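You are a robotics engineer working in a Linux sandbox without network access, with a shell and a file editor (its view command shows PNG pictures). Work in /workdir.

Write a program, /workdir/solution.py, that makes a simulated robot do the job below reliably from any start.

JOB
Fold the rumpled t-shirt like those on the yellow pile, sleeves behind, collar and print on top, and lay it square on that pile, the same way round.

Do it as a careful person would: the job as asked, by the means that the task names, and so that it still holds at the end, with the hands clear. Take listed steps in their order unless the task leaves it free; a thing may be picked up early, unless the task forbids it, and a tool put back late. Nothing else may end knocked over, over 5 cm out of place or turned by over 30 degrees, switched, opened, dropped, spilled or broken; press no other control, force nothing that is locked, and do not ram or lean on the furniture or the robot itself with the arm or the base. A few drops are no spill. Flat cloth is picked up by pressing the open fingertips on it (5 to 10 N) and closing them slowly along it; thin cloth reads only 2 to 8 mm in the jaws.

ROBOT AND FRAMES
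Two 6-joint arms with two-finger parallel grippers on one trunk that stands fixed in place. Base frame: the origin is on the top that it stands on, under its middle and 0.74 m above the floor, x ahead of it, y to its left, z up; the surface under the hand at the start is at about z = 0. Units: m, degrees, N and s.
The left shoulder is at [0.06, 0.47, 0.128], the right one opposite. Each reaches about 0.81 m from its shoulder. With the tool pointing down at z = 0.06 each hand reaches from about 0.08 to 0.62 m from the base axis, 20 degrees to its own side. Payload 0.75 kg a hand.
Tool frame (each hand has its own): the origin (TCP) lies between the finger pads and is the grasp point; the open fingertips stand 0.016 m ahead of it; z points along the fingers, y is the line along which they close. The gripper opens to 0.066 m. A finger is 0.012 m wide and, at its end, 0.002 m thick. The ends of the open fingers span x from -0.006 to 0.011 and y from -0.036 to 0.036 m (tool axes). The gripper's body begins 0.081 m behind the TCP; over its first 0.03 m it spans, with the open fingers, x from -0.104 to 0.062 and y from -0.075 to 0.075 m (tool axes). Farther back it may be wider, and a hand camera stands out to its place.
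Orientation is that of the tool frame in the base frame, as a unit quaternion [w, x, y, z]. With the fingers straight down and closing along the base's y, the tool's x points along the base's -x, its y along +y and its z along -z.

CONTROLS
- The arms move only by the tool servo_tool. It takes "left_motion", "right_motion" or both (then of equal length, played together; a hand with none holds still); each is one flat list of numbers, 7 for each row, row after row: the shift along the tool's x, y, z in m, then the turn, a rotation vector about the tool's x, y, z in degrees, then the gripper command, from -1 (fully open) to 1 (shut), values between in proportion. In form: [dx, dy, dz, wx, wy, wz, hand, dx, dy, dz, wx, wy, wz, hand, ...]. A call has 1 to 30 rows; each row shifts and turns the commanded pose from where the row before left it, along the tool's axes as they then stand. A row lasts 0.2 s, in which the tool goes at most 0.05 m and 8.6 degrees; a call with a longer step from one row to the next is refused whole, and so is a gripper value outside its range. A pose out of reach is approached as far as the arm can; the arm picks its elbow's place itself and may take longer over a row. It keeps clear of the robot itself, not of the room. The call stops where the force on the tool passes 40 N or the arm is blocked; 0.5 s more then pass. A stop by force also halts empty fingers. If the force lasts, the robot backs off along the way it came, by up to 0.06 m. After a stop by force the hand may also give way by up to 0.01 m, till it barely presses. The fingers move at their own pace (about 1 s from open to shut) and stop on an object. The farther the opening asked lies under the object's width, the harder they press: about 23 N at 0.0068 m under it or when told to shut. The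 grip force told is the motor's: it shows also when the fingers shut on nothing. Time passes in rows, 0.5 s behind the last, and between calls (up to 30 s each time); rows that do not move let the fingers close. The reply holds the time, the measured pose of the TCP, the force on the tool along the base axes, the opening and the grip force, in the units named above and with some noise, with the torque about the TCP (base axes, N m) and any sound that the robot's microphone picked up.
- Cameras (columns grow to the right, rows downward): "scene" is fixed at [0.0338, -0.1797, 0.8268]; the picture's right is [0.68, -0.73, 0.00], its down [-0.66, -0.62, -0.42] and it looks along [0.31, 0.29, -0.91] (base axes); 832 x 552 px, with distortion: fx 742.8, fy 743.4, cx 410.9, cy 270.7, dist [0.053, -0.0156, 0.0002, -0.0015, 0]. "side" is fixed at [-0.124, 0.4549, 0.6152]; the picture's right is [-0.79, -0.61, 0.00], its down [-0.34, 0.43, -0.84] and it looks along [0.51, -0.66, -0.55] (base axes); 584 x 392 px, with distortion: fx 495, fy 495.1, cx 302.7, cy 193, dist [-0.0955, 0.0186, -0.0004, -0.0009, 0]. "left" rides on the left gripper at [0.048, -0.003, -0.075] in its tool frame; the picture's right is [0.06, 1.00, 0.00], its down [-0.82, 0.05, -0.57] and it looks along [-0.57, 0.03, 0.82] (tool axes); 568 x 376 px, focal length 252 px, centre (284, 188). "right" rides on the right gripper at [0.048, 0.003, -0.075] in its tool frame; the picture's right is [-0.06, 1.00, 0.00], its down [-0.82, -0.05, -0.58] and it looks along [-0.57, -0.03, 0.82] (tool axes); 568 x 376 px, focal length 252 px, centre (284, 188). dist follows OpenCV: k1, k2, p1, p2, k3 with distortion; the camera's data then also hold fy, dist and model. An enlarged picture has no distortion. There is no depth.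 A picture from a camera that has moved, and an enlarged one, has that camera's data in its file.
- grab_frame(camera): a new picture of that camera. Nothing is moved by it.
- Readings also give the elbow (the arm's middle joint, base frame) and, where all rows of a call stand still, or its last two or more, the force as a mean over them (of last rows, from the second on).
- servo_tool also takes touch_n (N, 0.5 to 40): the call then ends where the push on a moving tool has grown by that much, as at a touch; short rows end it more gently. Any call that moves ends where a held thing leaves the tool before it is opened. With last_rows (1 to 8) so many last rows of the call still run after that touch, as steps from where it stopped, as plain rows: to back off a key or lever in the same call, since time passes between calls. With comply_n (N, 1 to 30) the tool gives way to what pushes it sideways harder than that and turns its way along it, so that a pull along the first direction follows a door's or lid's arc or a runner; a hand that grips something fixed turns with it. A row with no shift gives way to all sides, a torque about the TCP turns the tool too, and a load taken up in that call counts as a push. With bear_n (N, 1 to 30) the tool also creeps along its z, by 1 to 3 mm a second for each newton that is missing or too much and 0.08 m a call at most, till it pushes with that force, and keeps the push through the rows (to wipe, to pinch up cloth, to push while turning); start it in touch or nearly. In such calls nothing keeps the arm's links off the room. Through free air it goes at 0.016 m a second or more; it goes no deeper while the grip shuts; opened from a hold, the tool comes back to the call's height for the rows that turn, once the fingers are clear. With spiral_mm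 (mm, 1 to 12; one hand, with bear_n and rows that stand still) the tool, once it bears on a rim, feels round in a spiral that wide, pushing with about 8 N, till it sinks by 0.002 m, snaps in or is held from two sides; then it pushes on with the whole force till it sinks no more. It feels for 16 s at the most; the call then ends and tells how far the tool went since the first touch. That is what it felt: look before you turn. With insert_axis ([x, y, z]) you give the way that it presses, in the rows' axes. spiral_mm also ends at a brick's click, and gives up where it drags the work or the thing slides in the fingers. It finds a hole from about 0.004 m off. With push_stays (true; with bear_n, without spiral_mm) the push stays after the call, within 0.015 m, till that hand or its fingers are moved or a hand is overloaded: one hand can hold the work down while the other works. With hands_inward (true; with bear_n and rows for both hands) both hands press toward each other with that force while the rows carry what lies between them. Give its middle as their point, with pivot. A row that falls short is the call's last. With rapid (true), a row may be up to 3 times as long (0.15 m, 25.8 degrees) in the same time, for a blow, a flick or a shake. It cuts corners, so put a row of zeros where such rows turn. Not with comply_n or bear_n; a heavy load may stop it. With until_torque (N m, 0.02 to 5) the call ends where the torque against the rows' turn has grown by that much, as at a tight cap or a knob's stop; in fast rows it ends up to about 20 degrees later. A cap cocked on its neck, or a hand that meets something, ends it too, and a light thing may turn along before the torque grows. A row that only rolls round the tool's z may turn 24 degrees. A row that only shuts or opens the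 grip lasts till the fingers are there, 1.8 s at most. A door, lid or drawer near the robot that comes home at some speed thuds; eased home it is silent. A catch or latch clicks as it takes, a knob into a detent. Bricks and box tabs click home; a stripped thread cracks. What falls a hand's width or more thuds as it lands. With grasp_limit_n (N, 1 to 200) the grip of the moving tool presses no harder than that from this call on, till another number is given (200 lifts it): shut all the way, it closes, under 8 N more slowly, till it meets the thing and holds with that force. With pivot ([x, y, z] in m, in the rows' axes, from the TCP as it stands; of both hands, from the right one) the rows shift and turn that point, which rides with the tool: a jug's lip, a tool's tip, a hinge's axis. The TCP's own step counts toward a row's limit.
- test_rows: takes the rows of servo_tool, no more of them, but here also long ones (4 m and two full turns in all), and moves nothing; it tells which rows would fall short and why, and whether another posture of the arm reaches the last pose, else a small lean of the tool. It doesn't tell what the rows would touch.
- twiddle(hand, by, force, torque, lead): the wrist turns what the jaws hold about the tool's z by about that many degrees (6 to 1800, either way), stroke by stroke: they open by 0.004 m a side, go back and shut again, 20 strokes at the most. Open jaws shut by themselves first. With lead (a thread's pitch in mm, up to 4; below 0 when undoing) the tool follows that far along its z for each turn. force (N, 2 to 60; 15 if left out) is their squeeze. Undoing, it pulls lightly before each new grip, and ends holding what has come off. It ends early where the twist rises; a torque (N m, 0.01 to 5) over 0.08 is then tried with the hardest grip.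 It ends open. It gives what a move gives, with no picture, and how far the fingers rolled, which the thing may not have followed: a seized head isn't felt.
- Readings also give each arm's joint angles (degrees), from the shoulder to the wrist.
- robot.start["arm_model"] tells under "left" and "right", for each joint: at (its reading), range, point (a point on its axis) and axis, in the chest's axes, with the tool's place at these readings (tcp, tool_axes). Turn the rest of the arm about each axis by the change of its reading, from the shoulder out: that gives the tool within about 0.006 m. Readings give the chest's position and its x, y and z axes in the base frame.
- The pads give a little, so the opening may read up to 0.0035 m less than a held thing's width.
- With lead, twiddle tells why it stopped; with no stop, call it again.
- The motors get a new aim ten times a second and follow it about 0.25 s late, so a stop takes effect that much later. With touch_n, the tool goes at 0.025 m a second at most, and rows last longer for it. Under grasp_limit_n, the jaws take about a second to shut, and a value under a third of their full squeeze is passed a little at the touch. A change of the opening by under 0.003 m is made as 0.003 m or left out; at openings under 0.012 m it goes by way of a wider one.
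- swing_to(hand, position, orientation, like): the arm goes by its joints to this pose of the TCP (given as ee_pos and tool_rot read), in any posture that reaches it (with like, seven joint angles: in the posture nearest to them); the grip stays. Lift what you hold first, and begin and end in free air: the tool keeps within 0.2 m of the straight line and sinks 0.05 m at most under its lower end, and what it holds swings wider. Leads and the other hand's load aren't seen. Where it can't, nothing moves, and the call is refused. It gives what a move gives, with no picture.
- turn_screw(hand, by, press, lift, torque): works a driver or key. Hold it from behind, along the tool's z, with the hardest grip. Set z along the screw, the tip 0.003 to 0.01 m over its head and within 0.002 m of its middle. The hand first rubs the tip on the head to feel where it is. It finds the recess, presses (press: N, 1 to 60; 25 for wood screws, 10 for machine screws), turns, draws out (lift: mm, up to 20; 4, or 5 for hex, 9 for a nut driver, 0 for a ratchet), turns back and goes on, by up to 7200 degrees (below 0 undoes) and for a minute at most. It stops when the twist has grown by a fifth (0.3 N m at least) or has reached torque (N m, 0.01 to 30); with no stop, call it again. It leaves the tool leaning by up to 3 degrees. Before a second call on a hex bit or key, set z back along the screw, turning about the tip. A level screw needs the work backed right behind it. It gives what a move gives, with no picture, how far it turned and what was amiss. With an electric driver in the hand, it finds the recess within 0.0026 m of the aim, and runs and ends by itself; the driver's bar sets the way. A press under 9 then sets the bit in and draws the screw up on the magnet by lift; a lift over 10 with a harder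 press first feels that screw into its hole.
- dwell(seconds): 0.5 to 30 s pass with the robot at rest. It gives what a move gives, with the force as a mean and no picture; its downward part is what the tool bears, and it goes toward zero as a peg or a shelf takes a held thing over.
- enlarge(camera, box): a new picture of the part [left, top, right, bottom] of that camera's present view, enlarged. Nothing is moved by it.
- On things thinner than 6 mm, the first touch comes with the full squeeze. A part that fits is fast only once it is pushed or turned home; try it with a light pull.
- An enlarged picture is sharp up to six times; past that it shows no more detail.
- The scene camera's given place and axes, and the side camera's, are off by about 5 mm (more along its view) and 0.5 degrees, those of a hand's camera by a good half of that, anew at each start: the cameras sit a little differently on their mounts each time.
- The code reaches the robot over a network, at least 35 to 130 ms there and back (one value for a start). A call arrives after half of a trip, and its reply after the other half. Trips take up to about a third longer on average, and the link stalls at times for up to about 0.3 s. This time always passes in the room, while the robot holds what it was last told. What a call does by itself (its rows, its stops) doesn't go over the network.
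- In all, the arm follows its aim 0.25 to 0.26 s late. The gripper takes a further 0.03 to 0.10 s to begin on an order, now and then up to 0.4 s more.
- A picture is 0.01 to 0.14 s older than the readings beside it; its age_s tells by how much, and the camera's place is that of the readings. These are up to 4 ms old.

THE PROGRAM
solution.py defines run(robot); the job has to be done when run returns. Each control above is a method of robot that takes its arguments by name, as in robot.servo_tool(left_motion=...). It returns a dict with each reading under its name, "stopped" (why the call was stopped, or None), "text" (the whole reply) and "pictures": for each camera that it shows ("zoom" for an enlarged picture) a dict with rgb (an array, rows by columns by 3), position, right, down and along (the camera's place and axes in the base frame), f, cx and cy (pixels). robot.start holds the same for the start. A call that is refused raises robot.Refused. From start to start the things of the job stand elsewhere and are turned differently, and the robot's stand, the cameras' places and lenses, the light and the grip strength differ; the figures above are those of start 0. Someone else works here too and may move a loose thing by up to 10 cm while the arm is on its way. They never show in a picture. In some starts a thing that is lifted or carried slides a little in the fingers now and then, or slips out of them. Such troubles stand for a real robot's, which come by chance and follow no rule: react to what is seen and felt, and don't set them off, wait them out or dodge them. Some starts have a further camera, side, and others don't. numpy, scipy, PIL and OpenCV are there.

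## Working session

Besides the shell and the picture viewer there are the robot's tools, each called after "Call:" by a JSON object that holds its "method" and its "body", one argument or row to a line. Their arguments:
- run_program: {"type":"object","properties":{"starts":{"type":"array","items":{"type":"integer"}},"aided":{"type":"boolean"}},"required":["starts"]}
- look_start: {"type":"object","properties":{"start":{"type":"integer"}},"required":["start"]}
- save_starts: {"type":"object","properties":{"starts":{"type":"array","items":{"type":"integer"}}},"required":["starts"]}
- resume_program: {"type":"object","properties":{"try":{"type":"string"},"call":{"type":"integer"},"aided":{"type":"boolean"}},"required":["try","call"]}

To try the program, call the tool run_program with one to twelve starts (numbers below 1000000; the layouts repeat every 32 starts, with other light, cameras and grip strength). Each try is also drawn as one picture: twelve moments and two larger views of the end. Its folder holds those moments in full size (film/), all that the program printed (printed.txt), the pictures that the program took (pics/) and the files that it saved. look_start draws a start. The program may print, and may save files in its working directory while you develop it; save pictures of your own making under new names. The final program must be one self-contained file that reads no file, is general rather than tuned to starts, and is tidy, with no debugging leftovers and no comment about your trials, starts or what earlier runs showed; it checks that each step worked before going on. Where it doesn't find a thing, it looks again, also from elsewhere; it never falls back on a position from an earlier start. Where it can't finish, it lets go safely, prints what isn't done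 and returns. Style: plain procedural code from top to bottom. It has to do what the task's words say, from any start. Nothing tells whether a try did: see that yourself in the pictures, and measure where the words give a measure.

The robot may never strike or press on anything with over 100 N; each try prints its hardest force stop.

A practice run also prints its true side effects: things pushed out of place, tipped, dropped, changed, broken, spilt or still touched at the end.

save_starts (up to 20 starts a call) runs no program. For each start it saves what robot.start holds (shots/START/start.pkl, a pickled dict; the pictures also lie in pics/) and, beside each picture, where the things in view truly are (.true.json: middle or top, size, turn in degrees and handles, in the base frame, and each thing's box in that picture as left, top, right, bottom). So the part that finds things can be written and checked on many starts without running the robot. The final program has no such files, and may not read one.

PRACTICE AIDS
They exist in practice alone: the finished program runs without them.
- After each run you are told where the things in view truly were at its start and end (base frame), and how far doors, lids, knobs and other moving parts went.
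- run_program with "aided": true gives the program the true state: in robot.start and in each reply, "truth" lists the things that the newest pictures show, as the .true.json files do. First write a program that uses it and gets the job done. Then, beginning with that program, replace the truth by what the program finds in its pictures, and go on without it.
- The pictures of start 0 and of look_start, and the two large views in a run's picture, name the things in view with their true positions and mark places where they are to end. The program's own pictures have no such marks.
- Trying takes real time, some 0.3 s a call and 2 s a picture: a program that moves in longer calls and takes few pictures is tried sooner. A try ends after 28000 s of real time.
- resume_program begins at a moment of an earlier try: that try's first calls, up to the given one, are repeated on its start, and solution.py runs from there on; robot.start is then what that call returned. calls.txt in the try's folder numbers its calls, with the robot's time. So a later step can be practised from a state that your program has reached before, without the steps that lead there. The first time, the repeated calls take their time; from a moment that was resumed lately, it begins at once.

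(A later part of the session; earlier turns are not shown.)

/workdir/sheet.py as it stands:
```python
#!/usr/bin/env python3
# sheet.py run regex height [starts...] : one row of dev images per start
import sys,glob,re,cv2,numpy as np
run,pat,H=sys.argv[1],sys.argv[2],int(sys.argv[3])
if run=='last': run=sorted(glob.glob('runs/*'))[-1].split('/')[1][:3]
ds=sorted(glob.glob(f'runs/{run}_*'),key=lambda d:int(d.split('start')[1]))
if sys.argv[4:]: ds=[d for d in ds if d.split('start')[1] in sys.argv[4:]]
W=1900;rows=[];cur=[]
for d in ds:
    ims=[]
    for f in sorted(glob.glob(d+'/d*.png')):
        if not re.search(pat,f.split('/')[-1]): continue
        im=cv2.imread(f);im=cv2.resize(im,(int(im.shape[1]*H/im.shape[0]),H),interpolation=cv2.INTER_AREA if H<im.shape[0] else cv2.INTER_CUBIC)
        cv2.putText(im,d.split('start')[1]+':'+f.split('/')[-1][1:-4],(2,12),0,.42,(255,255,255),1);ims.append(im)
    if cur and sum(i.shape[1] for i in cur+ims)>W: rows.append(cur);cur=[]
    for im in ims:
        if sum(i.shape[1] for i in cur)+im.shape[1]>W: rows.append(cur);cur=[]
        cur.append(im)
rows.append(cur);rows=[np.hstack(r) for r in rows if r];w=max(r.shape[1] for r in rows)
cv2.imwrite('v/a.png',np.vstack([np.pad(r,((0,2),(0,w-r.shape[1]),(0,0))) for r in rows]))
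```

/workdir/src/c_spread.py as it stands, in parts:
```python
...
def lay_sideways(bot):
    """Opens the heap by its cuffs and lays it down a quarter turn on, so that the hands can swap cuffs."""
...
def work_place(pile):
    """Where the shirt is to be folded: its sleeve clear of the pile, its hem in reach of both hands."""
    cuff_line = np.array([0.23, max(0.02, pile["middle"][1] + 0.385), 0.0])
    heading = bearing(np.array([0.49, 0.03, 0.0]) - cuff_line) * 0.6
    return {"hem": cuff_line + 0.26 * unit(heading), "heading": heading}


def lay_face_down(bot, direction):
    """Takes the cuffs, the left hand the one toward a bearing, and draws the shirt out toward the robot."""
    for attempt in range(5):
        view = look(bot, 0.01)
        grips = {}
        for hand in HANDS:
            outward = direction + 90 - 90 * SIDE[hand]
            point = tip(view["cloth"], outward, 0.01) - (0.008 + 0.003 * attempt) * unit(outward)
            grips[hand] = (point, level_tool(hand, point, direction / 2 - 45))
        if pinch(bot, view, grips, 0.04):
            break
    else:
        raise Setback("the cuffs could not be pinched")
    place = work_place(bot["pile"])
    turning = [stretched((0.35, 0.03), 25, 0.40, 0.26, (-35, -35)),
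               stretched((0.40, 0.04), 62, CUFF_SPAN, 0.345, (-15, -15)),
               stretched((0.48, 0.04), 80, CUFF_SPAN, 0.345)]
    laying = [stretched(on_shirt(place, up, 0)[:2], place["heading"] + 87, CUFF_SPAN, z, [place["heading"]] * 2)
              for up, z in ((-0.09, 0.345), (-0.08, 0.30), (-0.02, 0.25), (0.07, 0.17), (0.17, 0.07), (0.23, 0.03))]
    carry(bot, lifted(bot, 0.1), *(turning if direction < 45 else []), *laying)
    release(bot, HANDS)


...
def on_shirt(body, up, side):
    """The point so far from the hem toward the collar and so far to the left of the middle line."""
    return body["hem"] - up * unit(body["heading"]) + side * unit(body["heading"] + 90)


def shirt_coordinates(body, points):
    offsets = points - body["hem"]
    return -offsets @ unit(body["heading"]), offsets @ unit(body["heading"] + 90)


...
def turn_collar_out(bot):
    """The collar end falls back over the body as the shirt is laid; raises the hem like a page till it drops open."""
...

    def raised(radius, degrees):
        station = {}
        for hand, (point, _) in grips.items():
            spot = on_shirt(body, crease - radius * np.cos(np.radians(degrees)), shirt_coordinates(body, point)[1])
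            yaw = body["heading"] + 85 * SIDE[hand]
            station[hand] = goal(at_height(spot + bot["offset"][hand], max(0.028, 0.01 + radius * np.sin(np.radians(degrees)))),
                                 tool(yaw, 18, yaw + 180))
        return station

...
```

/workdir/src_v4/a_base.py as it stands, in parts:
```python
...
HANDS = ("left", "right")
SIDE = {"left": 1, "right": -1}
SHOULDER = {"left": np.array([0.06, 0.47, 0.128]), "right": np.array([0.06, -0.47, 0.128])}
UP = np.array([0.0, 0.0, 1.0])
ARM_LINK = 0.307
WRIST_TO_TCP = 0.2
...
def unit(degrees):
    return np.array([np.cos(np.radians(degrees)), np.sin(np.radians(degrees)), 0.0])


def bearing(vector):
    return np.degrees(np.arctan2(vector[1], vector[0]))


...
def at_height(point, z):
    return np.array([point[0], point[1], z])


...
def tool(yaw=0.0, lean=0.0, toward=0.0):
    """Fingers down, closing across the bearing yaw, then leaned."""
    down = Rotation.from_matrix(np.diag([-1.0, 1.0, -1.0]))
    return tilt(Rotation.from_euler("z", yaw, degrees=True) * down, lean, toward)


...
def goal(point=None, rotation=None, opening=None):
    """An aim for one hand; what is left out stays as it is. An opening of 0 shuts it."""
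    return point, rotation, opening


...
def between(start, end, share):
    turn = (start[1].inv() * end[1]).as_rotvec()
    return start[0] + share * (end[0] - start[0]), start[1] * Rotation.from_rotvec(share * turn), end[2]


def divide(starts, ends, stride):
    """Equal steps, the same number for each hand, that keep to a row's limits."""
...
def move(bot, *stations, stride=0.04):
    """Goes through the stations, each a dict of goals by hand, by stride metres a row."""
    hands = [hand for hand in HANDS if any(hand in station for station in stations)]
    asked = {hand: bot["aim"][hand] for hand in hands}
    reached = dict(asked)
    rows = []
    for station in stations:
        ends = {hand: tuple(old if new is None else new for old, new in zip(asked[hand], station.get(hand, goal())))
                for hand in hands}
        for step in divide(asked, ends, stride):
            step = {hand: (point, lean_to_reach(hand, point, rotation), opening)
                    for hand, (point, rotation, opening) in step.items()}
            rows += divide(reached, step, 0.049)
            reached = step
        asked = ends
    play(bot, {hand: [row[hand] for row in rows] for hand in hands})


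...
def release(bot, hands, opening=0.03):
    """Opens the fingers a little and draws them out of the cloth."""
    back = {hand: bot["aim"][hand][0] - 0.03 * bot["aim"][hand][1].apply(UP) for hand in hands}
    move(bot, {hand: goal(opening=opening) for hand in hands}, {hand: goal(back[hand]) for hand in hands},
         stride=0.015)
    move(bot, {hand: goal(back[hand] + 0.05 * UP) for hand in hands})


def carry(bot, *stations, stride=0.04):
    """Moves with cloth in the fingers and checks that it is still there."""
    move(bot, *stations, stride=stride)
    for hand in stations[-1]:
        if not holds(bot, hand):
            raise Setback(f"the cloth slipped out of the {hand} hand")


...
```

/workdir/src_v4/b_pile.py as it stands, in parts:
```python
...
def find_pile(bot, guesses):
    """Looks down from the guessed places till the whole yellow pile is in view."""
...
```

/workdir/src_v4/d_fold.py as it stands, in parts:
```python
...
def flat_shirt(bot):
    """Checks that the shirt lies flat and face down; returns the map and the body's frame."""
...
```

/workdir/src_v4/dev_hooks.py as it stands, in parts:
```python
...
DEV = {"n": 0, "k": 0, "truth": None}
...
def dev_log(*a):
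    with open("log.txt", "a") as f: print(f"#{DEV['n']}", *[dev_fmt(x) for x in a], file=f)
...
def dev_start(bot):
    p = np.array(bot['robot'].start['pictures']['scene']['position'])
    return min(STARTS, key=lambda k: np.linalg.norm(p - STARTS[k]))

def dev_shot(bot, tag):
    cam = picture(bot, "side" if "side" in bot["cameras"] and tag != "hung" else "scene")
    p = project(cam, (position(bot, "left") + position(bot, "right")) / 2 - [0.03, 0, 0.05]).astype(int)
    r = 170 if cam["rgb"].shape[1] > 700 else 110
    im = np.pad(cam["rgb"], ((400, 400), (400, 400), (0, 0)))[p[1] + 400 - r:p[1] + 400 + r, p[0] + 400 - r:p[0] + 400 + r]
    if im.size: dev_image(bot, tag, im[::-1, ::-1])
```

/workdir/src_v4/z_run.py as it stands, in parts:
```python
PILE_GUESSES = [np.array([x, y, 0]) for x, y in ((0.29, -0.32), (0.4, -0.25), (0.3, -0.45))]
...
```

```bash
cd /workdir; ./sheet.py 035 look 190; for s in 0 1 3 7 9 14 22 30; do echo == $s; grep -E "crease|body|flat|strip|STOP" runs/035_start$s/log.txt | cut -c1-330; done
```

```text
== 0
#34 body {hem=[0.5016, 0.0499, 0.0] heading=3.9236 width=0.2933}
#43 crease 0.2731
#49 flat {hem=[0.527, 0.049, 0.0] heading=5.1373 width=0.2884 length=0.3835} -0.2297 0.2215
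    view, body = fold_sides(bot, view, body)
== 1
#32 body {hem=[0.4966, 0.0401, 0.0] heading=-2.7352 width=0.2862}
#41 crease 0.2777
#47 flat {hem=[0.526, 0.0347, 0.0] heading=-0.4775 width=0.2860 length=0.3697} -0.2170 0.2270
#93 strip [0.0855 -0.0925] [0.0963 -0.0938] [0.0952 -0.0889] [0.0900 -0.0800] -0.0006 0.3724
== 3
#32 body {hem=[0.4894, 0.0407, 0.0] heading=7.6084 width=0.2918}
#40 crease 0.2789
#41 STOP clock: 66.3 | left_ee_pos: [0.0991, 0.1234, 0.2372] | left_tool_rot: [0.103, 0.715, -0.683, 0.11] | left_wrist_force: [2.3, -13.8, 6.1] | left_wrist_torque: [0.25, 0.0, 0.02] | left_finger_gap: 0.0024 | left_grasp_force: 32.8 | left_joint angles: [82.9, -13.2, 0.0, 104.3, 1.1, 71.5, 175.3] | left_elbow: [0.0589, 0.4798,
    carry(bot, *[raised(np.interp(degrees, (60, 115), (crease - 0.01, 0.255)), degrees) for degrees in range(15, 116, 20)])
== 7
#32 body {hem=[0.4802, 0.0817, 0.0] heading=-10.8649 width=0.2831}
#39 crease 0.2620
#40 STOP clock: 64.0 | left_ee_pos: [0.1799, 0.2706, 0.2488] | left_tool_rot: [-0.122, -0.595, 0.79, -0.091] | left_wrist_force: [7.3, -5.4, 5.7] | left_wrist_torque: [0.22, 0.35, -0.12] | left_finger_gap: 0.0031 | left_grasp_force: 23.0 | left_joint angles: [45.9, -30.7, 0.0, 116.3, 15.3, 85.7, 119.8] | left_elbow: [-0.011, 0.5
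    carry(bot, *[raised(np.interp(degrees, (60, 115), (crease - 0.01, 0.255)), degrees) for degrees in range(15, 116, 20)])
== 9
#33 body {hem=[0.4751, 0.0249, 0.0] heading=-0.2755 width=0.2825}
#41 crease 0.2572
#47 flat {hem=[0.504, 0.026, 0.0] heading=0.0000 width=0.2840 length=0.3720} -0.2160 0.2160
#91 strip [0.0804 -0.0876] [0.0858 -0.0923] [0.0896 -0.0906] [0.0933 -0.0869] -0.0111 0.3729
#100 STOP clock: 157.4 | left_ee_pos: [0.4975, 0.097, 0.073] | left_tool_rot: [-0.12, -0.676, 0.721, -0.095] | left_wrist_force: [-8.3, 4.5, -2.5] | left_wrist_torque: [-0.1, -0.27, 0.09] | left_finger_gap: 0.0021 | left_grasp_force: 26.0 | left_joint angles: [35.1, 43.2, 0.0, 55.0, 16.3, 74.4, 117.9] | left_elbow: [0.2639, 0.32
    fold_in_half(bot, view, body)
== 14
#32 body {hem=[0.4821, 0.053, 0.0] heading=-5.9131 width=0.2875}
#40 crease 0.2622
#41 STOP clock: 69.2 | left_ee_pos: [0.1343, 0.2399, 0.2368] | left_tool_rot: [-0.116, -0.637, 0.756, -0.093] | left_wrist_force: [-2.5, 4.7, -9.1] | left_wrist_torque: [-0.25, -0.06, 0.06] | left_finger_gap: 0.0027 | left_grasp_force: 33.4 | left_joint angles: [63.6, -31.8, 0.0, 119.2, 10.5, 78.9, 143.0] | left_elbow: [0.0121, 
    carry(bot, *[raised(np.interp(degrees, (60, 115), (crease - 0.01, 0.255)), degrees) for degrees in range(15, 116, 20)])
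== 22
#33 body {hem=[0.494, 0.0732, 0.0] heading=-11.5647 width=0.2914}
#41 crease 0.2683
#42 STOP clock: 66.1 | left_ee_pos: [0.18, 0.2613, 0.2473] | left_tool_rot: [-0.123, -0.594, 0.79, -0.091] | left_wrist_force: [8.2, -6.9, 6.5] | left_wrist_torque: [0.17, 0.24, -0.1] | left_finger_gap: 0.0019 | left_grasp_force: 29.6 | left_joint angles: [47.6, -29.5, 0.0, 115.8, 15.2, 84.6, 121.2] | left_elbow: [-0.004, 0.5411
    carry(bot, *[raised(np.interp(degrees, (60, 115), (crease - 0.01, 0.255)), degrees) for degrees in range(15, 116, 20)])
== 30
#31 body {hem=[0.5256, 0.0517, 0.0] heading=-4.3399 width=0.2929}
#39 crease 0.2732
#45 flat {hem=[0.5587, 0.0485, 0.0] heading=-2.5087 width=0.2918 length=0.3892} -0.2256 0.2211
#104 strip [0.0694 -0.0727] [0.0846 -0.0834] [0.0938 -0.0843] [0.0909 -0.0772] -0.0048 0.3904
```

View /workdir/v/a.png

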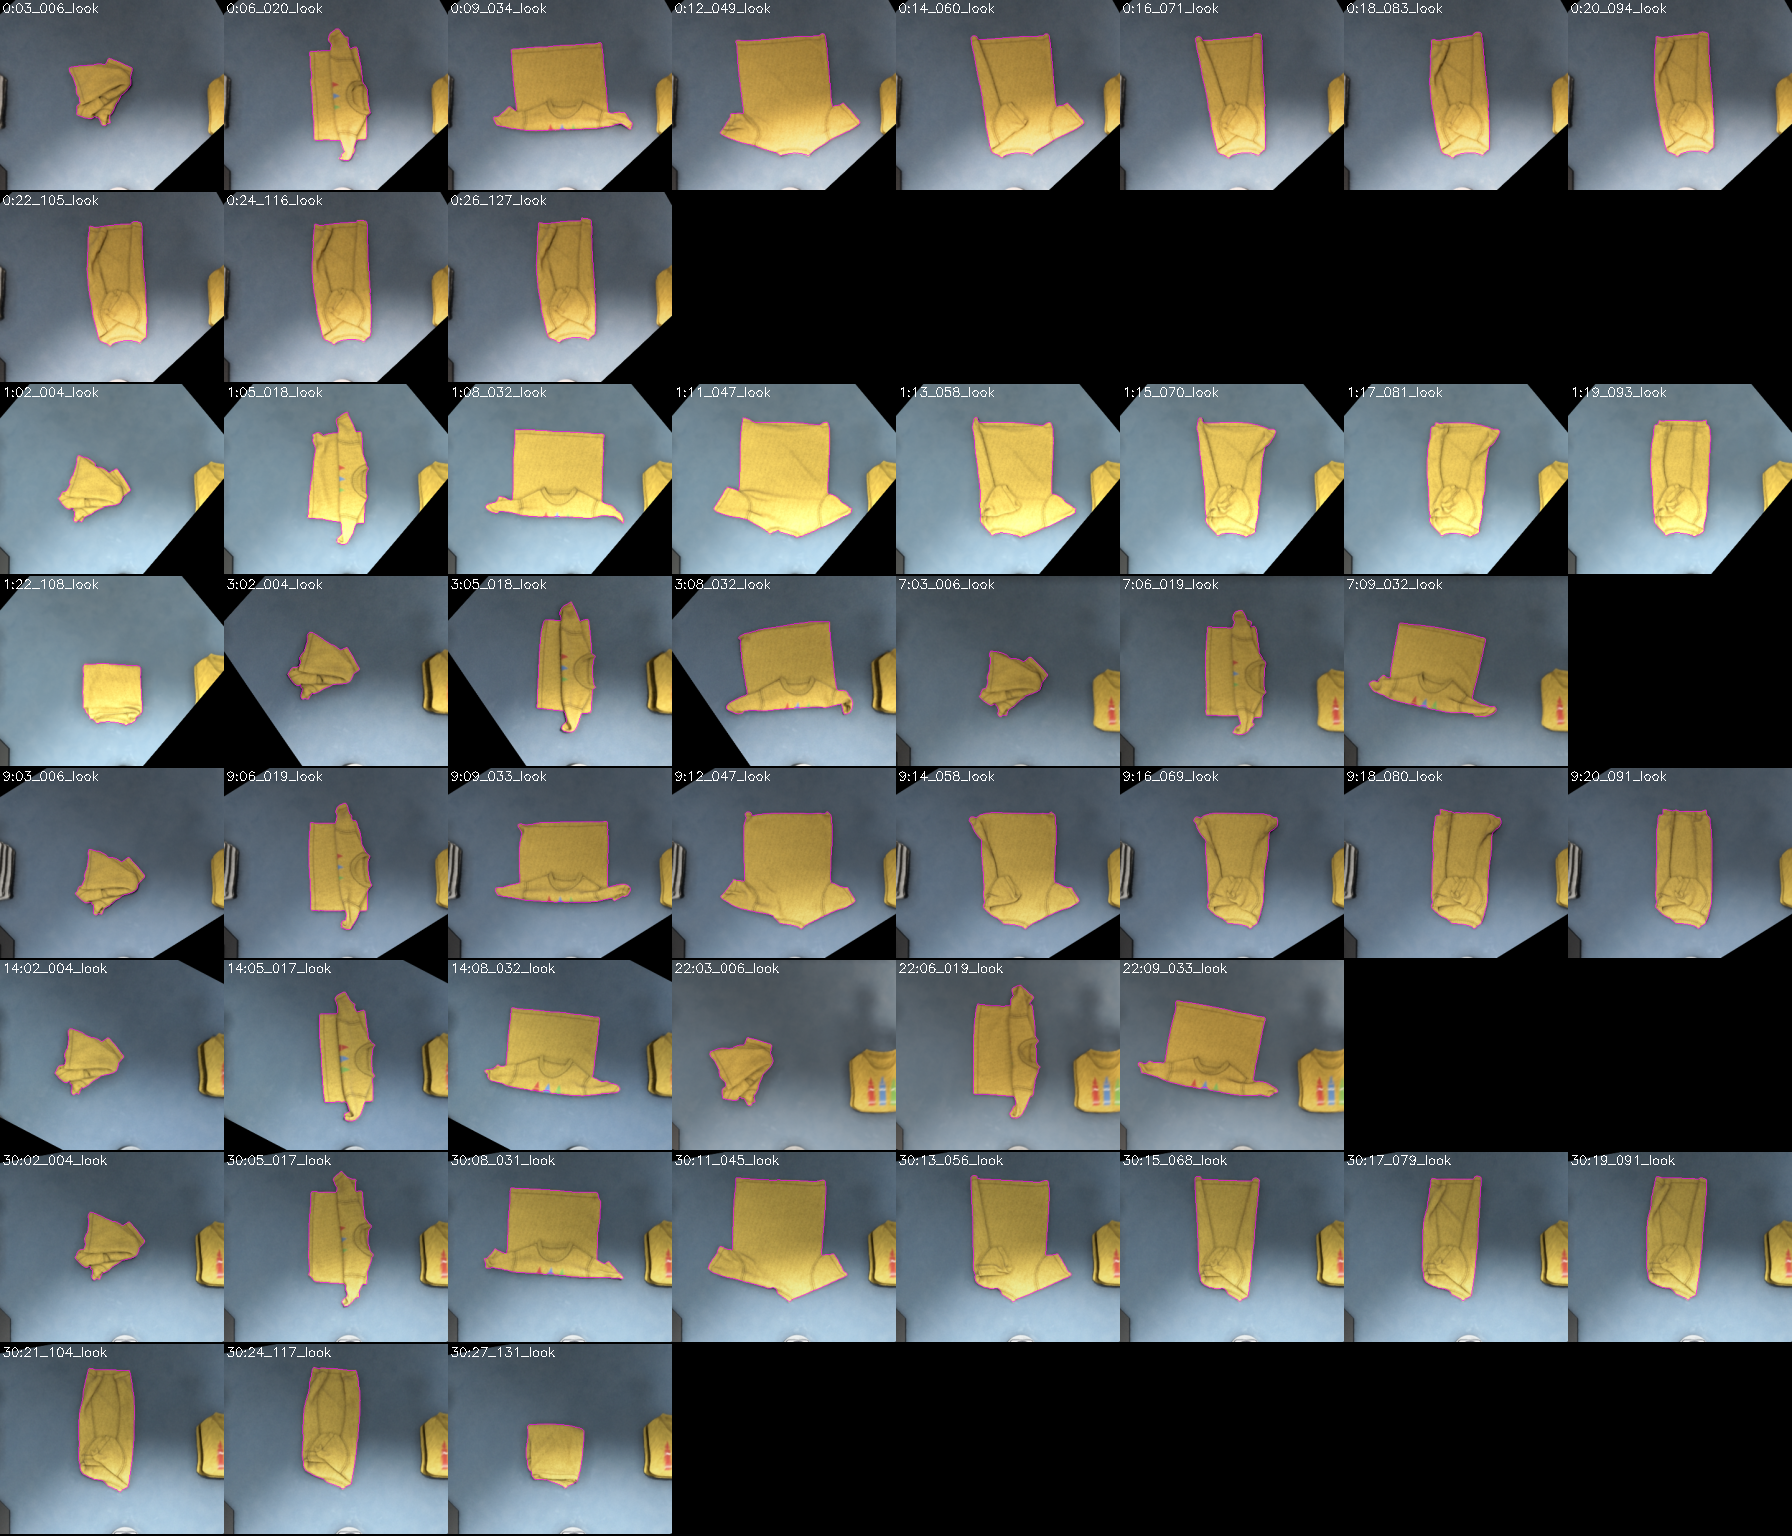

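```bash
cd /workdir; cat src/exp3.txt | head -40; cat hi.py; ls runs/035_start30 runs/035_start30/film runs/035_start30/pics | head -80; sed -n 30,48p runs/035_start30/calls.txt | cut -c1-150
```

```text
def hem_corners(view, heading):
    cloth = view["cloth"]
    hem = tip(cloth, heading, 0.03)
    for _ in range(2):
        out, side = (cloth - hem) @ unit(heading), (cloth - hem) @ unit(heading + 90)
        slope, end = edge_line(side, out, np.arange(-0.07, 0.071, 0.01))
        hem, heading = hem + end * unit(heading), heading - np.degrees(np.arctan(slope))
    out, side = (cloth - hem) @ unit(heading), (cloth - hem) @ unit(heading + 90)
    corners = {}
    for sign in (1, -1):
        across = sign * ((sign * side[out > -0.03]).max() - 0.018)
        corners[sign] = hem + across * unit(heading + 90) + out[np.abs(side - across) < 0.006].max() * unit(heading)
    return corners, heading


def hang_by_hem(bot, direction, drag):
    for attempt in range(4):
        view = look(bot, 0.005)
        corners, heading = hem_corners(view, direction)
        grips = {}
        for hand in HANDS:
            point = corners[SIDE[hand] * (1 if direction == 0 else -1)] - (0.004 + 0.003 * attempt) * unit(heading)
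            grips[hand] = (point, level_tool(hand, point, heading + 85 * SIDE[hand], 18) if direction == 0 else level_tool(hand, point, heading - 90))
        dev_marks(bot, view, [g[0] for g in grips.values()])
        if pinch(bot, view, grips, 0.032):
            break
    span = np.linalg.norm(grips["left"][0] - grips["right"][0])
    lane = max(0.03, bot["pile"]["middle"][1] + 0.38)
    mid = (bot["aim"]["left"][0] + bot["aim"]["right"][0])[:2] / 2
    yaws = (85, -85) if direction == 0 else (85, 85)
    if direction == 0:
        up = [stretched(mid + [-0.02, 0], 90, span, 0.12, yaws), stretched((0.38, lane), 90, span, 0.30, yaws), stretched((0.2, lane), 90, span, 0.41, yaws)]
    else:
        up = [stretched(mid, 0, span, 0.12), stretched((0.35, 0.08), 10, span, 0.30, (10, 10)), stretched((0.33, 0.05), 35, span, 0.42, (35, 35)), stretched((0.2, lane), 90, span, 0.42, yaws)]
    down = [stretched((x, lane), 90, span, z, yaws) for x, z in ((0.15, 0.42), (0.17, 0.39), (0.23, 0.33), (0.33, 0.22), (0.45, 0.10), (0.52, 0.04), (0.53, 0.03))]
    carry(bot, *up, down[0])
    probe(bot, (0.15, lane), 90, span - 0.03, 0.42, yaws, 10)
    carry(bot, *down[1:], stride=0.03)
#!/usr/bin/env python3
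# hi.py res cols box file... : sharp top views of scene pictures
import sys
from util import *
res,cols,bx=float(sys.argv[1]),int(sys.argv[2]),eval(sys.argv[3]);ims=[]
for f in sys.argv[4:]:
    im=topview(loadpic(f),*bx,res,.005).copy();cv2.putText(im,f.split('/')[1]+' '+f.split('/')[-1][:3],(2,14),0,.5,(255,255,255),1);ims.append(im)
while len(ims)%cols: ims.append(ims[0]*0)
save('v/a.png',np.vstack([np.hstack(ims[i:i+cols]) for i in range(0,len(ims),cols)]))
runs/035_start30:
calls.txt
d01_002_above.png
d02_004_look.png
d03_006_match_l.png
d04_007_match_r.png
d05_017_look.png
d06_019_match_l.png
d07_020_match_r.png
d08_031_look.png
d09_033_match_l.png
d10_034_match_r.png
d11_045_look.png
d12_047_match_l.png
d13_056_look.png
d14_058_match_r.png
d15_068_look.png
d16_070_match_l.png
d17_079_look.png
d18_081_match_r.png
d19_091_look.png
d20_093_match_r.png
d21_104_look.png
d22_106_match_l.png
d23_107_match_r.png
d24_117_look.png
d25_119_match_l.png
d26_120_match_r.png
d27_131_look.png
film
film.png
log.txt
pics
printed.txt
solution.py
state_004.pkl
state_017.pkl
state_031.pkl
state_045.pkl
state_056.pkl
state_068.pkl
state_079.pkl
state_091.pkl
state_104.pkl
state_117.pkl
state_131.pkl

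runs/035_start30/film:
00_0s.png
01_19s.png
02_43s.png
03_56s.png
04_73s.png
05_94s.png
06_113s.png
07_129s.png
08_144s.png
09_162s.png
10_190s.png
11_203s.png

runs/035_start30/pics:
000_left.json
000_left.png
000_right.json
000_right.png
000_scene.json
000_scene.png
000_side.json
000_side.png
002_right.json
002_right.png
004_scene.json
004_scene.png
006_left.json
006_left.png
007_right.json
007_right.png
020_scene.json
020_scene.png
30 49.7 s servo_tool
31 49.8 s grab_frame
32 53.2 s servo_tool
33 53.3 s grab_frame
34 53.4 s grab_frame
35 54.7 s servo_tool
36 55.9 s servo_tool
37 56.8 s servo_tool
38 57.6 s servo_tool
39 59.0 s servo_tool
40 63.1 s servo_tool
41 67.9 s servo_tool
42 69.4 s servo_tool
43 70.5 s servo_tool
44 73.3 s servo_tool
45 73.5 s grab_frame
46 75.6 s servo_tool
47 75.7 s grab_frame
48 77.2 s servo_tool
```

```bash
cd /workdir; python3 - <<'E'
import cv2,numpy as np,glob
ims=[]
for s,n in ((0,(34,49)),(1,(32,47)),(9,(33,47)),(30,(31,45))):
    col=[]
    for k in n:
        im=cv2.imread(glob.glob(f'runs/035_start{s}/d*_{k:03d}_look.png')[0])[40:290,40:320]
        col.append(cv2.resize(im,None,fx=1.7,fy=1.7,interpolation=cv2.INTER_CUBIC))
    ims.append(np.vstack(col))
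cv2.imwrite('v/a.png',np.hstack(ims))
E
grep -h "look" runs/035_start30/log.txt | sed -n 3,4p;  grep -h "look" runs/035_start9/log.txt | sed -n 3,4p
```

```text
#31 look t=49.7 err {left=[-0.013, -0.001, 0.0] right=[-0.015, -0.005, 0.0]} own [[0.5180 0.2020 0.0020] [0.4910 -0.0760 0.0090] [0.2410 -0.1560 0.0140] [0.2860 0.2740 0.0150]] neck [0.3410 0.0560 0.0060] 0.7200 0.0260
#45 look t=73.3 err {left=[-0.013, -0.001, 0.0] right=[-0.018, 0.001, 0.0]} own [[0.5490 0.1960 0.0070] [0.5380 -0.0880 0.0120] [0.2380 -0.1560 0.0070] [0.2610 0.2730 0.0040]] neck [0.1890 0.0630 0.0020] 0.9300 0.0230
#33 look t=50.1 err {left=[0.013, 0.003, 0.0] right=[0.006, 0.008, 0.0]} own [[0.4760 0.1840 0.0100] [0.4910 -0.1100 0.0020] [0.2760 -0.1740 0.0240] [0.2590 0.2420 0.0140]] neck [0.3120 0.0250 0.0060] 0.6800 0.0340
#47 look t=73.3 err {left=[0.014, 0.006, 0.0] right=[0.01, 0.007, 0.0]} own [[0.5150 0.1690 0.0110] [0.5090 -0.0980 0.0170] [0.2250 -0.1800 0.0070] [0.2430 0.2380 0.0060]] neck [0.1550 0.0340 0.0040] 0.8900 0.0250
```

View /workdir/v/a.png

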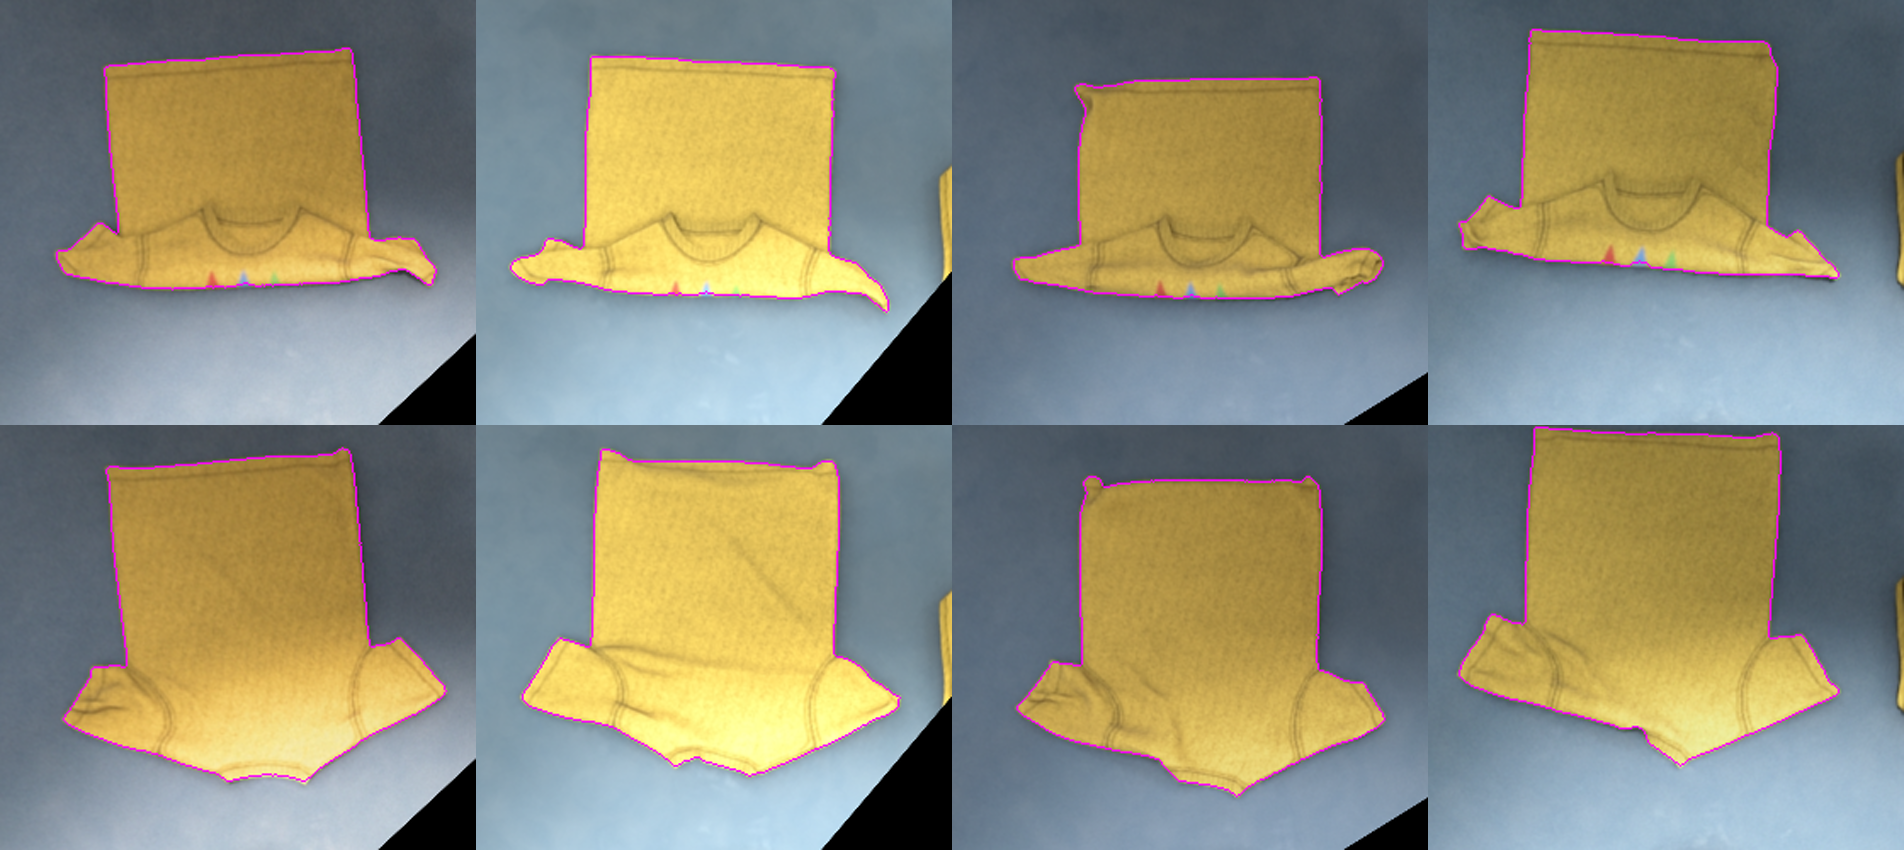

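```bash
cd /workdir; grep -E "pinch|match|follow" runs/035_start0/log.txt | tail -22 | cut -c1-200; grep STOP runs/035_start{3,7,22}/log.txt | sed 's/|/\n/g' | grep -vE "torque|grasp|gap|chest|rot" | cut -c1-300; ./sheet.py 035 'd(1[5-9]|2[0-9]).*match' 240 0
```

```text
#55 pinch t=92.3 l: p=[0.2275, 0.2188, 0.0182] miss=[0.002, -0.0041] Fz=12.0 gap=0.0073;
#60 follow 0.5869 0.0000 [0.0, 0.0, 0.0]
#62 match right [0.2581, -0.1966] shift [0.002, -0.002] total [0.003, -0.016] score 0.9543
#66 pinch t=113.7 r: p=[0.261, -0.2112, 0.0181] miss=[-0.0001, 0.0014] Fz=11.7 gap=0.0021;
#71 follow 0.5563 1.0000 [-0.002, 0.0, 0.0]
#73 match left [0.5177, 0.1544] shift [-0.002, -0.002] total [-0.001, -0.013] score 0.9696
#78 pinch t=132.3 l: p=[0.516, 0.1368, 0.021] miss=[-0.0007, -0.0046] Fz=15.7 gap=0.0038;
#83 follow 0.7397 2.0000 [0.0, 0.01, 0.0]
#85 match right [0.5348, -0.0424] shift [0.002, -0.004] total [0.004, -0.019] score 0.9749
#90 pinch t=149.0 r: p=[0.5363, -0.0588, 0.0202] miss=[-0.0025, 0.0026] Fz=9.1 gap=0.0;
#94 follow 0.9277 0.0000 [0.006, -0.002, 0.0]
#96 match right [0.5318, -0.0475] shift [0.0, 0.0] total [0.003, -0.017] score 0.9778
#101 pinch t=163.2 r: p=[0.5336, -0.0605, 0.0206] miss=[-0.0012, 0.004] Fz=9.9 gap=0.0;
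#105 follow 0.9511 0.0000 [0.008, -0.002, 0.0]
#107 match right [0.5399, -0.0499] shift [0.0, 0.0] total [0.003, -0.017] score 0.9798
#112 pinch t=177.3 r: p=[0.5414, -0.0649, 0.0203] miss=[-0.0015, 0.002] Fz=8.4 gap=0.0;
#116 follow 0.9583 -1.0000 [0.006, -0.006, 0.0]
#118 match right [0.5433, -0.0513] shift [0.0, 0.0] total [0.003, -0.017] score 0.9711
#123 pinch t=191.5 r: p=[0.5462, -0.0649, 0.0201] miss=[-0.0001, 0.0034] Fz=8.4 gap=0.0;
#127 follow 0.9676 0.0000 [0.006, -0.002, 0.0]
    raise Setback("a side could not be pinched")
<run_path>.Setback: a side could not be pinched
runs/035_start3/log.txt:#41 STOP clock: 66.3 
 left_ee_pos: [0.0991, 0.1234, 0.2372] 
 left_wrist_force: [2.3, -13.8, 6.1] 
 left_joint angles: [82.9, -13.2, 0.0, 104.3, 1.1, 71.5, 175.3] 
 left_elbow: [0.0589, 0.4798, 0.4341] 
 left hand out of reach, approached as far as the arm can: row 17 (row 17: joint 6 at its end (1 is at the shoulder); short by 0.007 m and 0.0 degrees) 
 right_ee_pos: [0.128, -0.1261, 0.2374] 
 right_wrist_force: [4.2, 10.2, 4.7] 
 right_joint angles: [74.2, -11.8, 0.0, 102.9, 8.6, 73.6, 150.0] 
 right_elbow: [0.0592, -0.4728, 0.434] 
 left joints allow a turn about the tool's z of: [350.0, 0.0] 
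 right joints allow a turn about the tool's z of: [20.0, -320.0] 
runs/035_start7/log.txt:#40 STOP clock: 64.0 
 left_ee_pos: [0.1799, 0.2706, 0.2488] 
 left_wrist_force: [7.3, -5.4, 5.7] 
 left_joint angles: [45.9, -30.7, 0.0, 116.3, 15.3, 85.7, 119.8] 
 left_elbow: [-0.011, 0.543, 0.416] 
 right_ee_pos: [0.1459, 0.0332, 0.2323] 
 right_wrist_force: [4.3, 21.4, 7.0] 
 right_joint angles: [80.0, 20.4, 0.0, 62.6, 0.9, 81.8, 175.3] 
 right_elbow: [0.0879, -0.312, 0.388] 
 right hand out of reach, approached as far as the arm can: row 16 (row 16: joint 6 at its end (1 is at the shoulder); short by 0.022 m and 1.0 degrees) 
 left joints allow a turn about the tool's z of: [290.0, -50.0] 
 right joints allow a turn about the tool's z of: [0.0, -350.0] 
runs/035_start22/log.txt:#42 STOP clock: 66.1 
 left_ee_pos: [0.18, 0.2613, 0.2473] 
 left_wrist_force: [8.2, -6.9, 6.5] 
 left_joint angles: [47.6, -29.5, 0.0, 115.8, 15.2, 84.6, 121.2] 
 left_elbow: [-0.004, 0.5411, 0.4191] 
 right_ee_pos: [0.1444, 0.008, 0.2385] 
 right_wrist_force: [4.5, 17.9, 6.0] 
 right_joint angles: [79.6, 14.5, 0.0, 70.2, 0.8, 79.7, 175.2] 
 right_elbow: [0.0839, -0.3391, 0.4031] 
 right hand out of reach, approached as far as the arm can: row 16 (row 16: joint 6 at its end (1 is at the shoulder); short by 0.023 m and 1.0 degrees) 
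 left joints allow a turn about the tool's z of: [290.0, -50.0] 
 right joints allow a turn about the tool's z of: [0.0, -350.0] 
```

View /workdir/v/a.png

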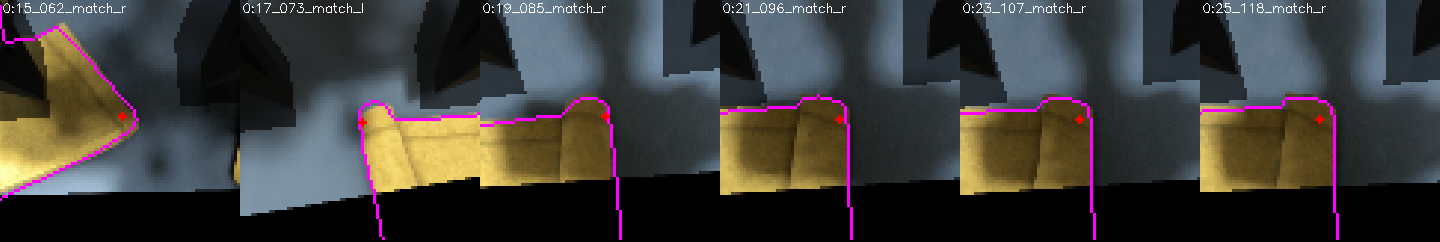

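```bash
cd /workdir; grep STOP runs/035_start14/log.txt | sed 's/|/\n/g' | grep -E "left_|STOP" | cut -c1-200; python3 - <<'E'
import pickle,numpy as np
for s in range(32):
    st=pickle.load(open(f'shots/{s}/start.pkl','rb'))
    p=st['pictures']
    print(s, np.round(p['side']['position'],2) if 'side' in p else None, end='; ')
E
ls runs/035_start14/film; python3 -c "
import cv2,glob
f=sorted(glob.glob('runs/035_start14/film/*'))[-1]; im=cv2.imread(f); print(im.shape); cv2.imwrite('v/a.png',im)"
```

```text
#41 STOP clock: 69.2 
 left_ee_pos: [0.1343, 0.2399, 0.2368] 
 left_tool_rot: [-0.116, -0.637, 0.756, -0.093] 
 left_wrist_force: [-2.5, 4.7, -9.1] 
 left_wrist_torque: [-0.25, -0.06, 0.06] 
 left_finger_gap: 0.0027 
 left_grasp_force: 33.4 
 left_joint angles: [63.6, -31.8, 0.0, 119.2, 10.5, 78.9, 143.0] 
 left_elbow: [0.0121, 0.5657, 0.4141] 
0 [-0.12  0.45  0.62]; 1 [-0.18  0.48  0.59]; 2 [ 0.46 -0.6   0.89]; 3 [-0.03 -0.39  0.63]; 4 [ 0.02 -0.38  0.61]; 5 [0.61 0.25 0.77]; 6 [-0.28 -0.71  1.29]; 7 [-0.24  0.42  0.77]; 8 [-0.27  0.4   0.55]; 9 [-0.13  0.44  0.57]; 10 [-0.24 -0.71  0.68]; 11 [-0.31  0.48  0.54]; 12 [-0.01 -0.43  0.63]; 13 [-0.19 -0.66  0.77]; 14 [-0.04 -0.34  0.63]; 15 [-0.28  0.48  0.53]; 16 [-0.14 -0.62  0.81]; 17 [ 0.58 -0.19  0.65]; 18 [-0.03 -0.59  0.95]; 19 [-0.49  0.35  1.13]; 20 [ 0.6  -0.22  0.64]; 21 [ 0.57 -0.33  0.58]; 22 [ 0.07 -1.01  0.98]; 23 [-0.26  0.39  0.6 ]; 24 [-0.23  0.43  1.16]; 25 [-0.21  0.52  0.56]; 26 [ 0.24 -0.78  0.78]; 27 [ 0.3  -0.76  0.75]; 28 [-0.27  0.42  0.53]; 29 [ 0.14 -1.02  0.99]; 30 [0.6  0.45 0.66]; 31 [-0.05 -0.39  0.55]; 00_0s.png
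01_4s.png
02_10s.png
03_23s.png
04_28s.png
05_32s.png
06_38s.png
07_48s.png
08_54s.png
09_62s.png
10_69s.png
11_69s.png
(400, 640, 3)
```

View /workdir/runs/035_start14/film.png

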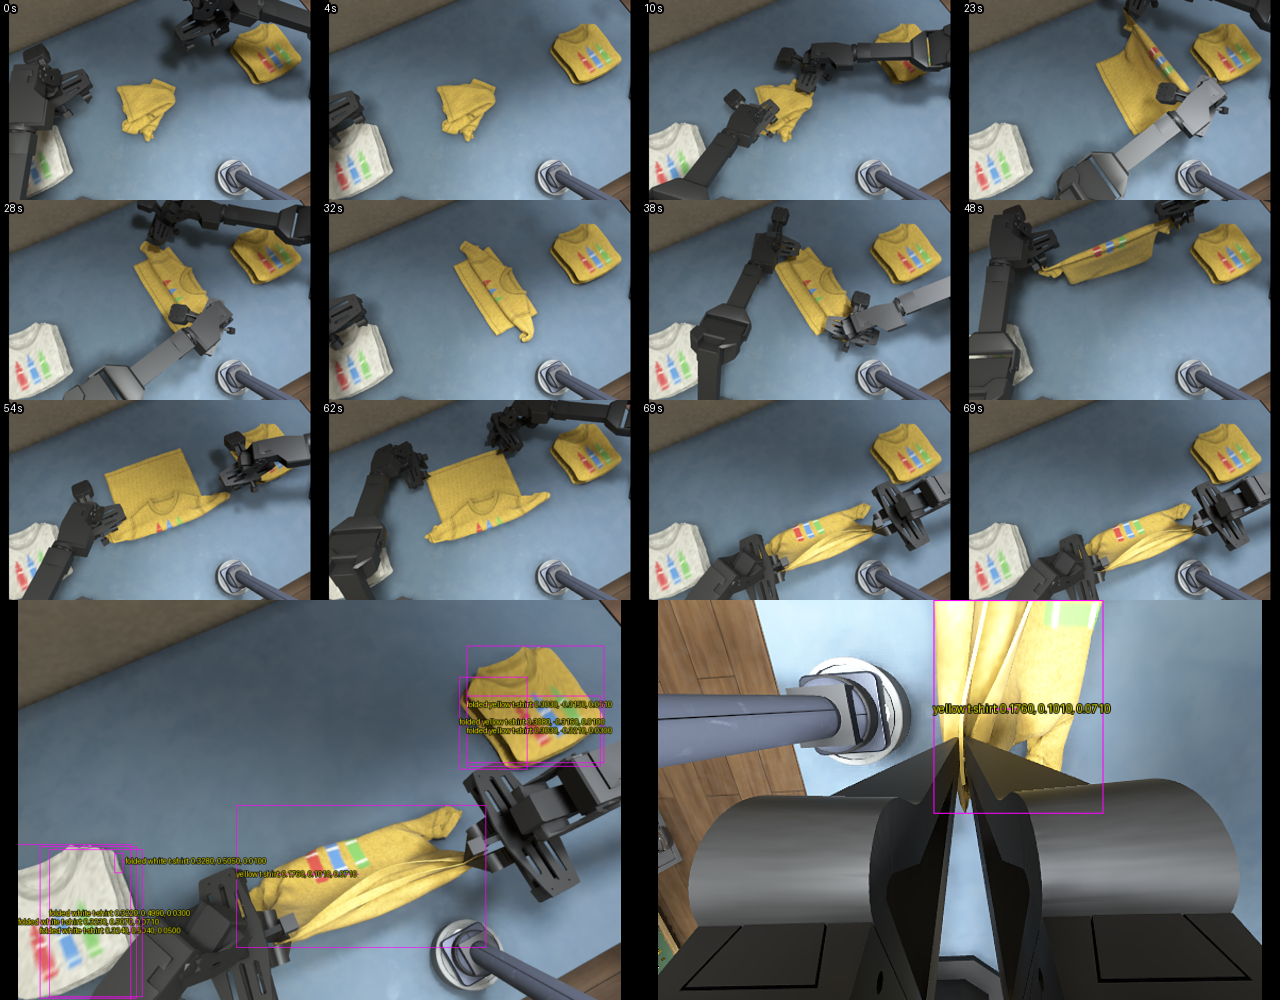

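```bash
cd /workdir; python3 - <<'E'
s=open('src/c_spread.py').read()
i=s.index('    def raised(radius, degrees)')
s=s[:i]+'''    def raised(frame, pivot, radius, degrees):
        """The hem so far round a line across the shirt; near the robot the fingers lean toward it."""
        station = {}
        for hand, (point, _) in grips.items():
            spot = on_shirt(frame, pivot - radius * np.cos(np.radians(degrees)), shirt_coordinates(body, point)[1])
            spot = at_height(spot + bot["offset"][hand], max(0.028, 0.01 + radius * np.sin(np.radians(degrees))))
            yaw = frame["heading"] + 85 * SIDE[hand]
            low, high = (spot, tool(yaw, 18, yaw + 180), 0), (spot, tool(60 * SIDE[hand], 30, 180), 0)
            station[hand] = goal(*between(low, high, np.clip((degrees - 30) / 80, 0, 1))[:2])
        return station

    place = work_place(bot["pile"])
    carry(bot, *[raised(body, crease, crease - np.interp(degrees, (60, TOP), (0.01, SLACK)), degrees) for degrees in np.linspace(15, TOP, 6)])
    dev_shot(bot, "hung")  #D
    carry(bot, *[raised(body, crease, crease - 0.015, degrees) for degrees in (90, 70)],
          *[raised(place, pivot, crease, degrees) for pivot, degrees in ((crease + 0.03, 50), (crease + 0.01, 25), (crease, 0))],
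          stride=0.03)
    release(bot, HANDS, 0.022)
'''
s=s.replace('''    return {"hem": cuff_line + 0.26 * unit(heading), "heading": heading}''','''    return {"hem": cuff_line + 0.305 * unit(heading), "heading": heading}''')
s=s.replace("((-0.09, 0.345), (-0.08, 0.30), (-0.02, 0.25), (0.07, 0.17), (0.17, 0.07), (0.23, 0.03))","((-0.045, 0.345), (-0.035, 0.30), (0.025, 0.25), (0.115, 0.17), (0.23, 0.07), (0.305, 0.03))")
open('src/c_spread.py','w').write(s)
s=open('src/a_base.py').read()
s=s.replace('''            rows += divide(reached, step, 0.049)
''','''            rows += divide(reached, step, 0.049)
            dev_elbow(step)  #D
''')
open('src/a_base.py','w').write(s)
s=open('src/dev_hooks.py').read()
s+='''
def dev_elbow(step):
    for hand, (point, rotation, _) in step.items():
        w = point - WRIST_TO_TCP * rotation.apply(UP) - SHOULDER[hand]
        d = np.linalg.norm(w)
        s = np.arcsin(w[2] / d) + np.arccos(min(d / (2 * ARM_LINK), 1))
        e = SHOULDER[hand] + ARM_LINK * (np.cos(s) * unit(bearing(w)) + np.sin(s) * UP)
        if hand == "left" and e[1] > max(0.49, DEV.get("elbow", 0) + 0.005):
            DEV["elbow"] = e[1]; dev_log("ELBOW", e, point)
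'''
open('src/dev_hooks.py','w').write(s)
E
cat > src/exp5.txt <<'E'

def work(bot):
    global TOP, SLACK
    TOP, SLACK = ((115, 0.015), (105, 0.015), (115, 0.035))[{0:0,1:0,3:0,22:0,7:1,9:1,13:1,21:1,14:2,30:2,19:2,6:2}[dev_start(bot)]]
    bot["pile"] = find_pile(bot, PILE_GUESSES)
    lay_sideways(bot)
    lay_face_down(bot, 0)
    turn_collar_out(bot)
    view, body = flat_shirt(bot)
E
./mk.sh exp5.txt
```

```text
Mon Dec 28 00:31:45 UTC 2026
```

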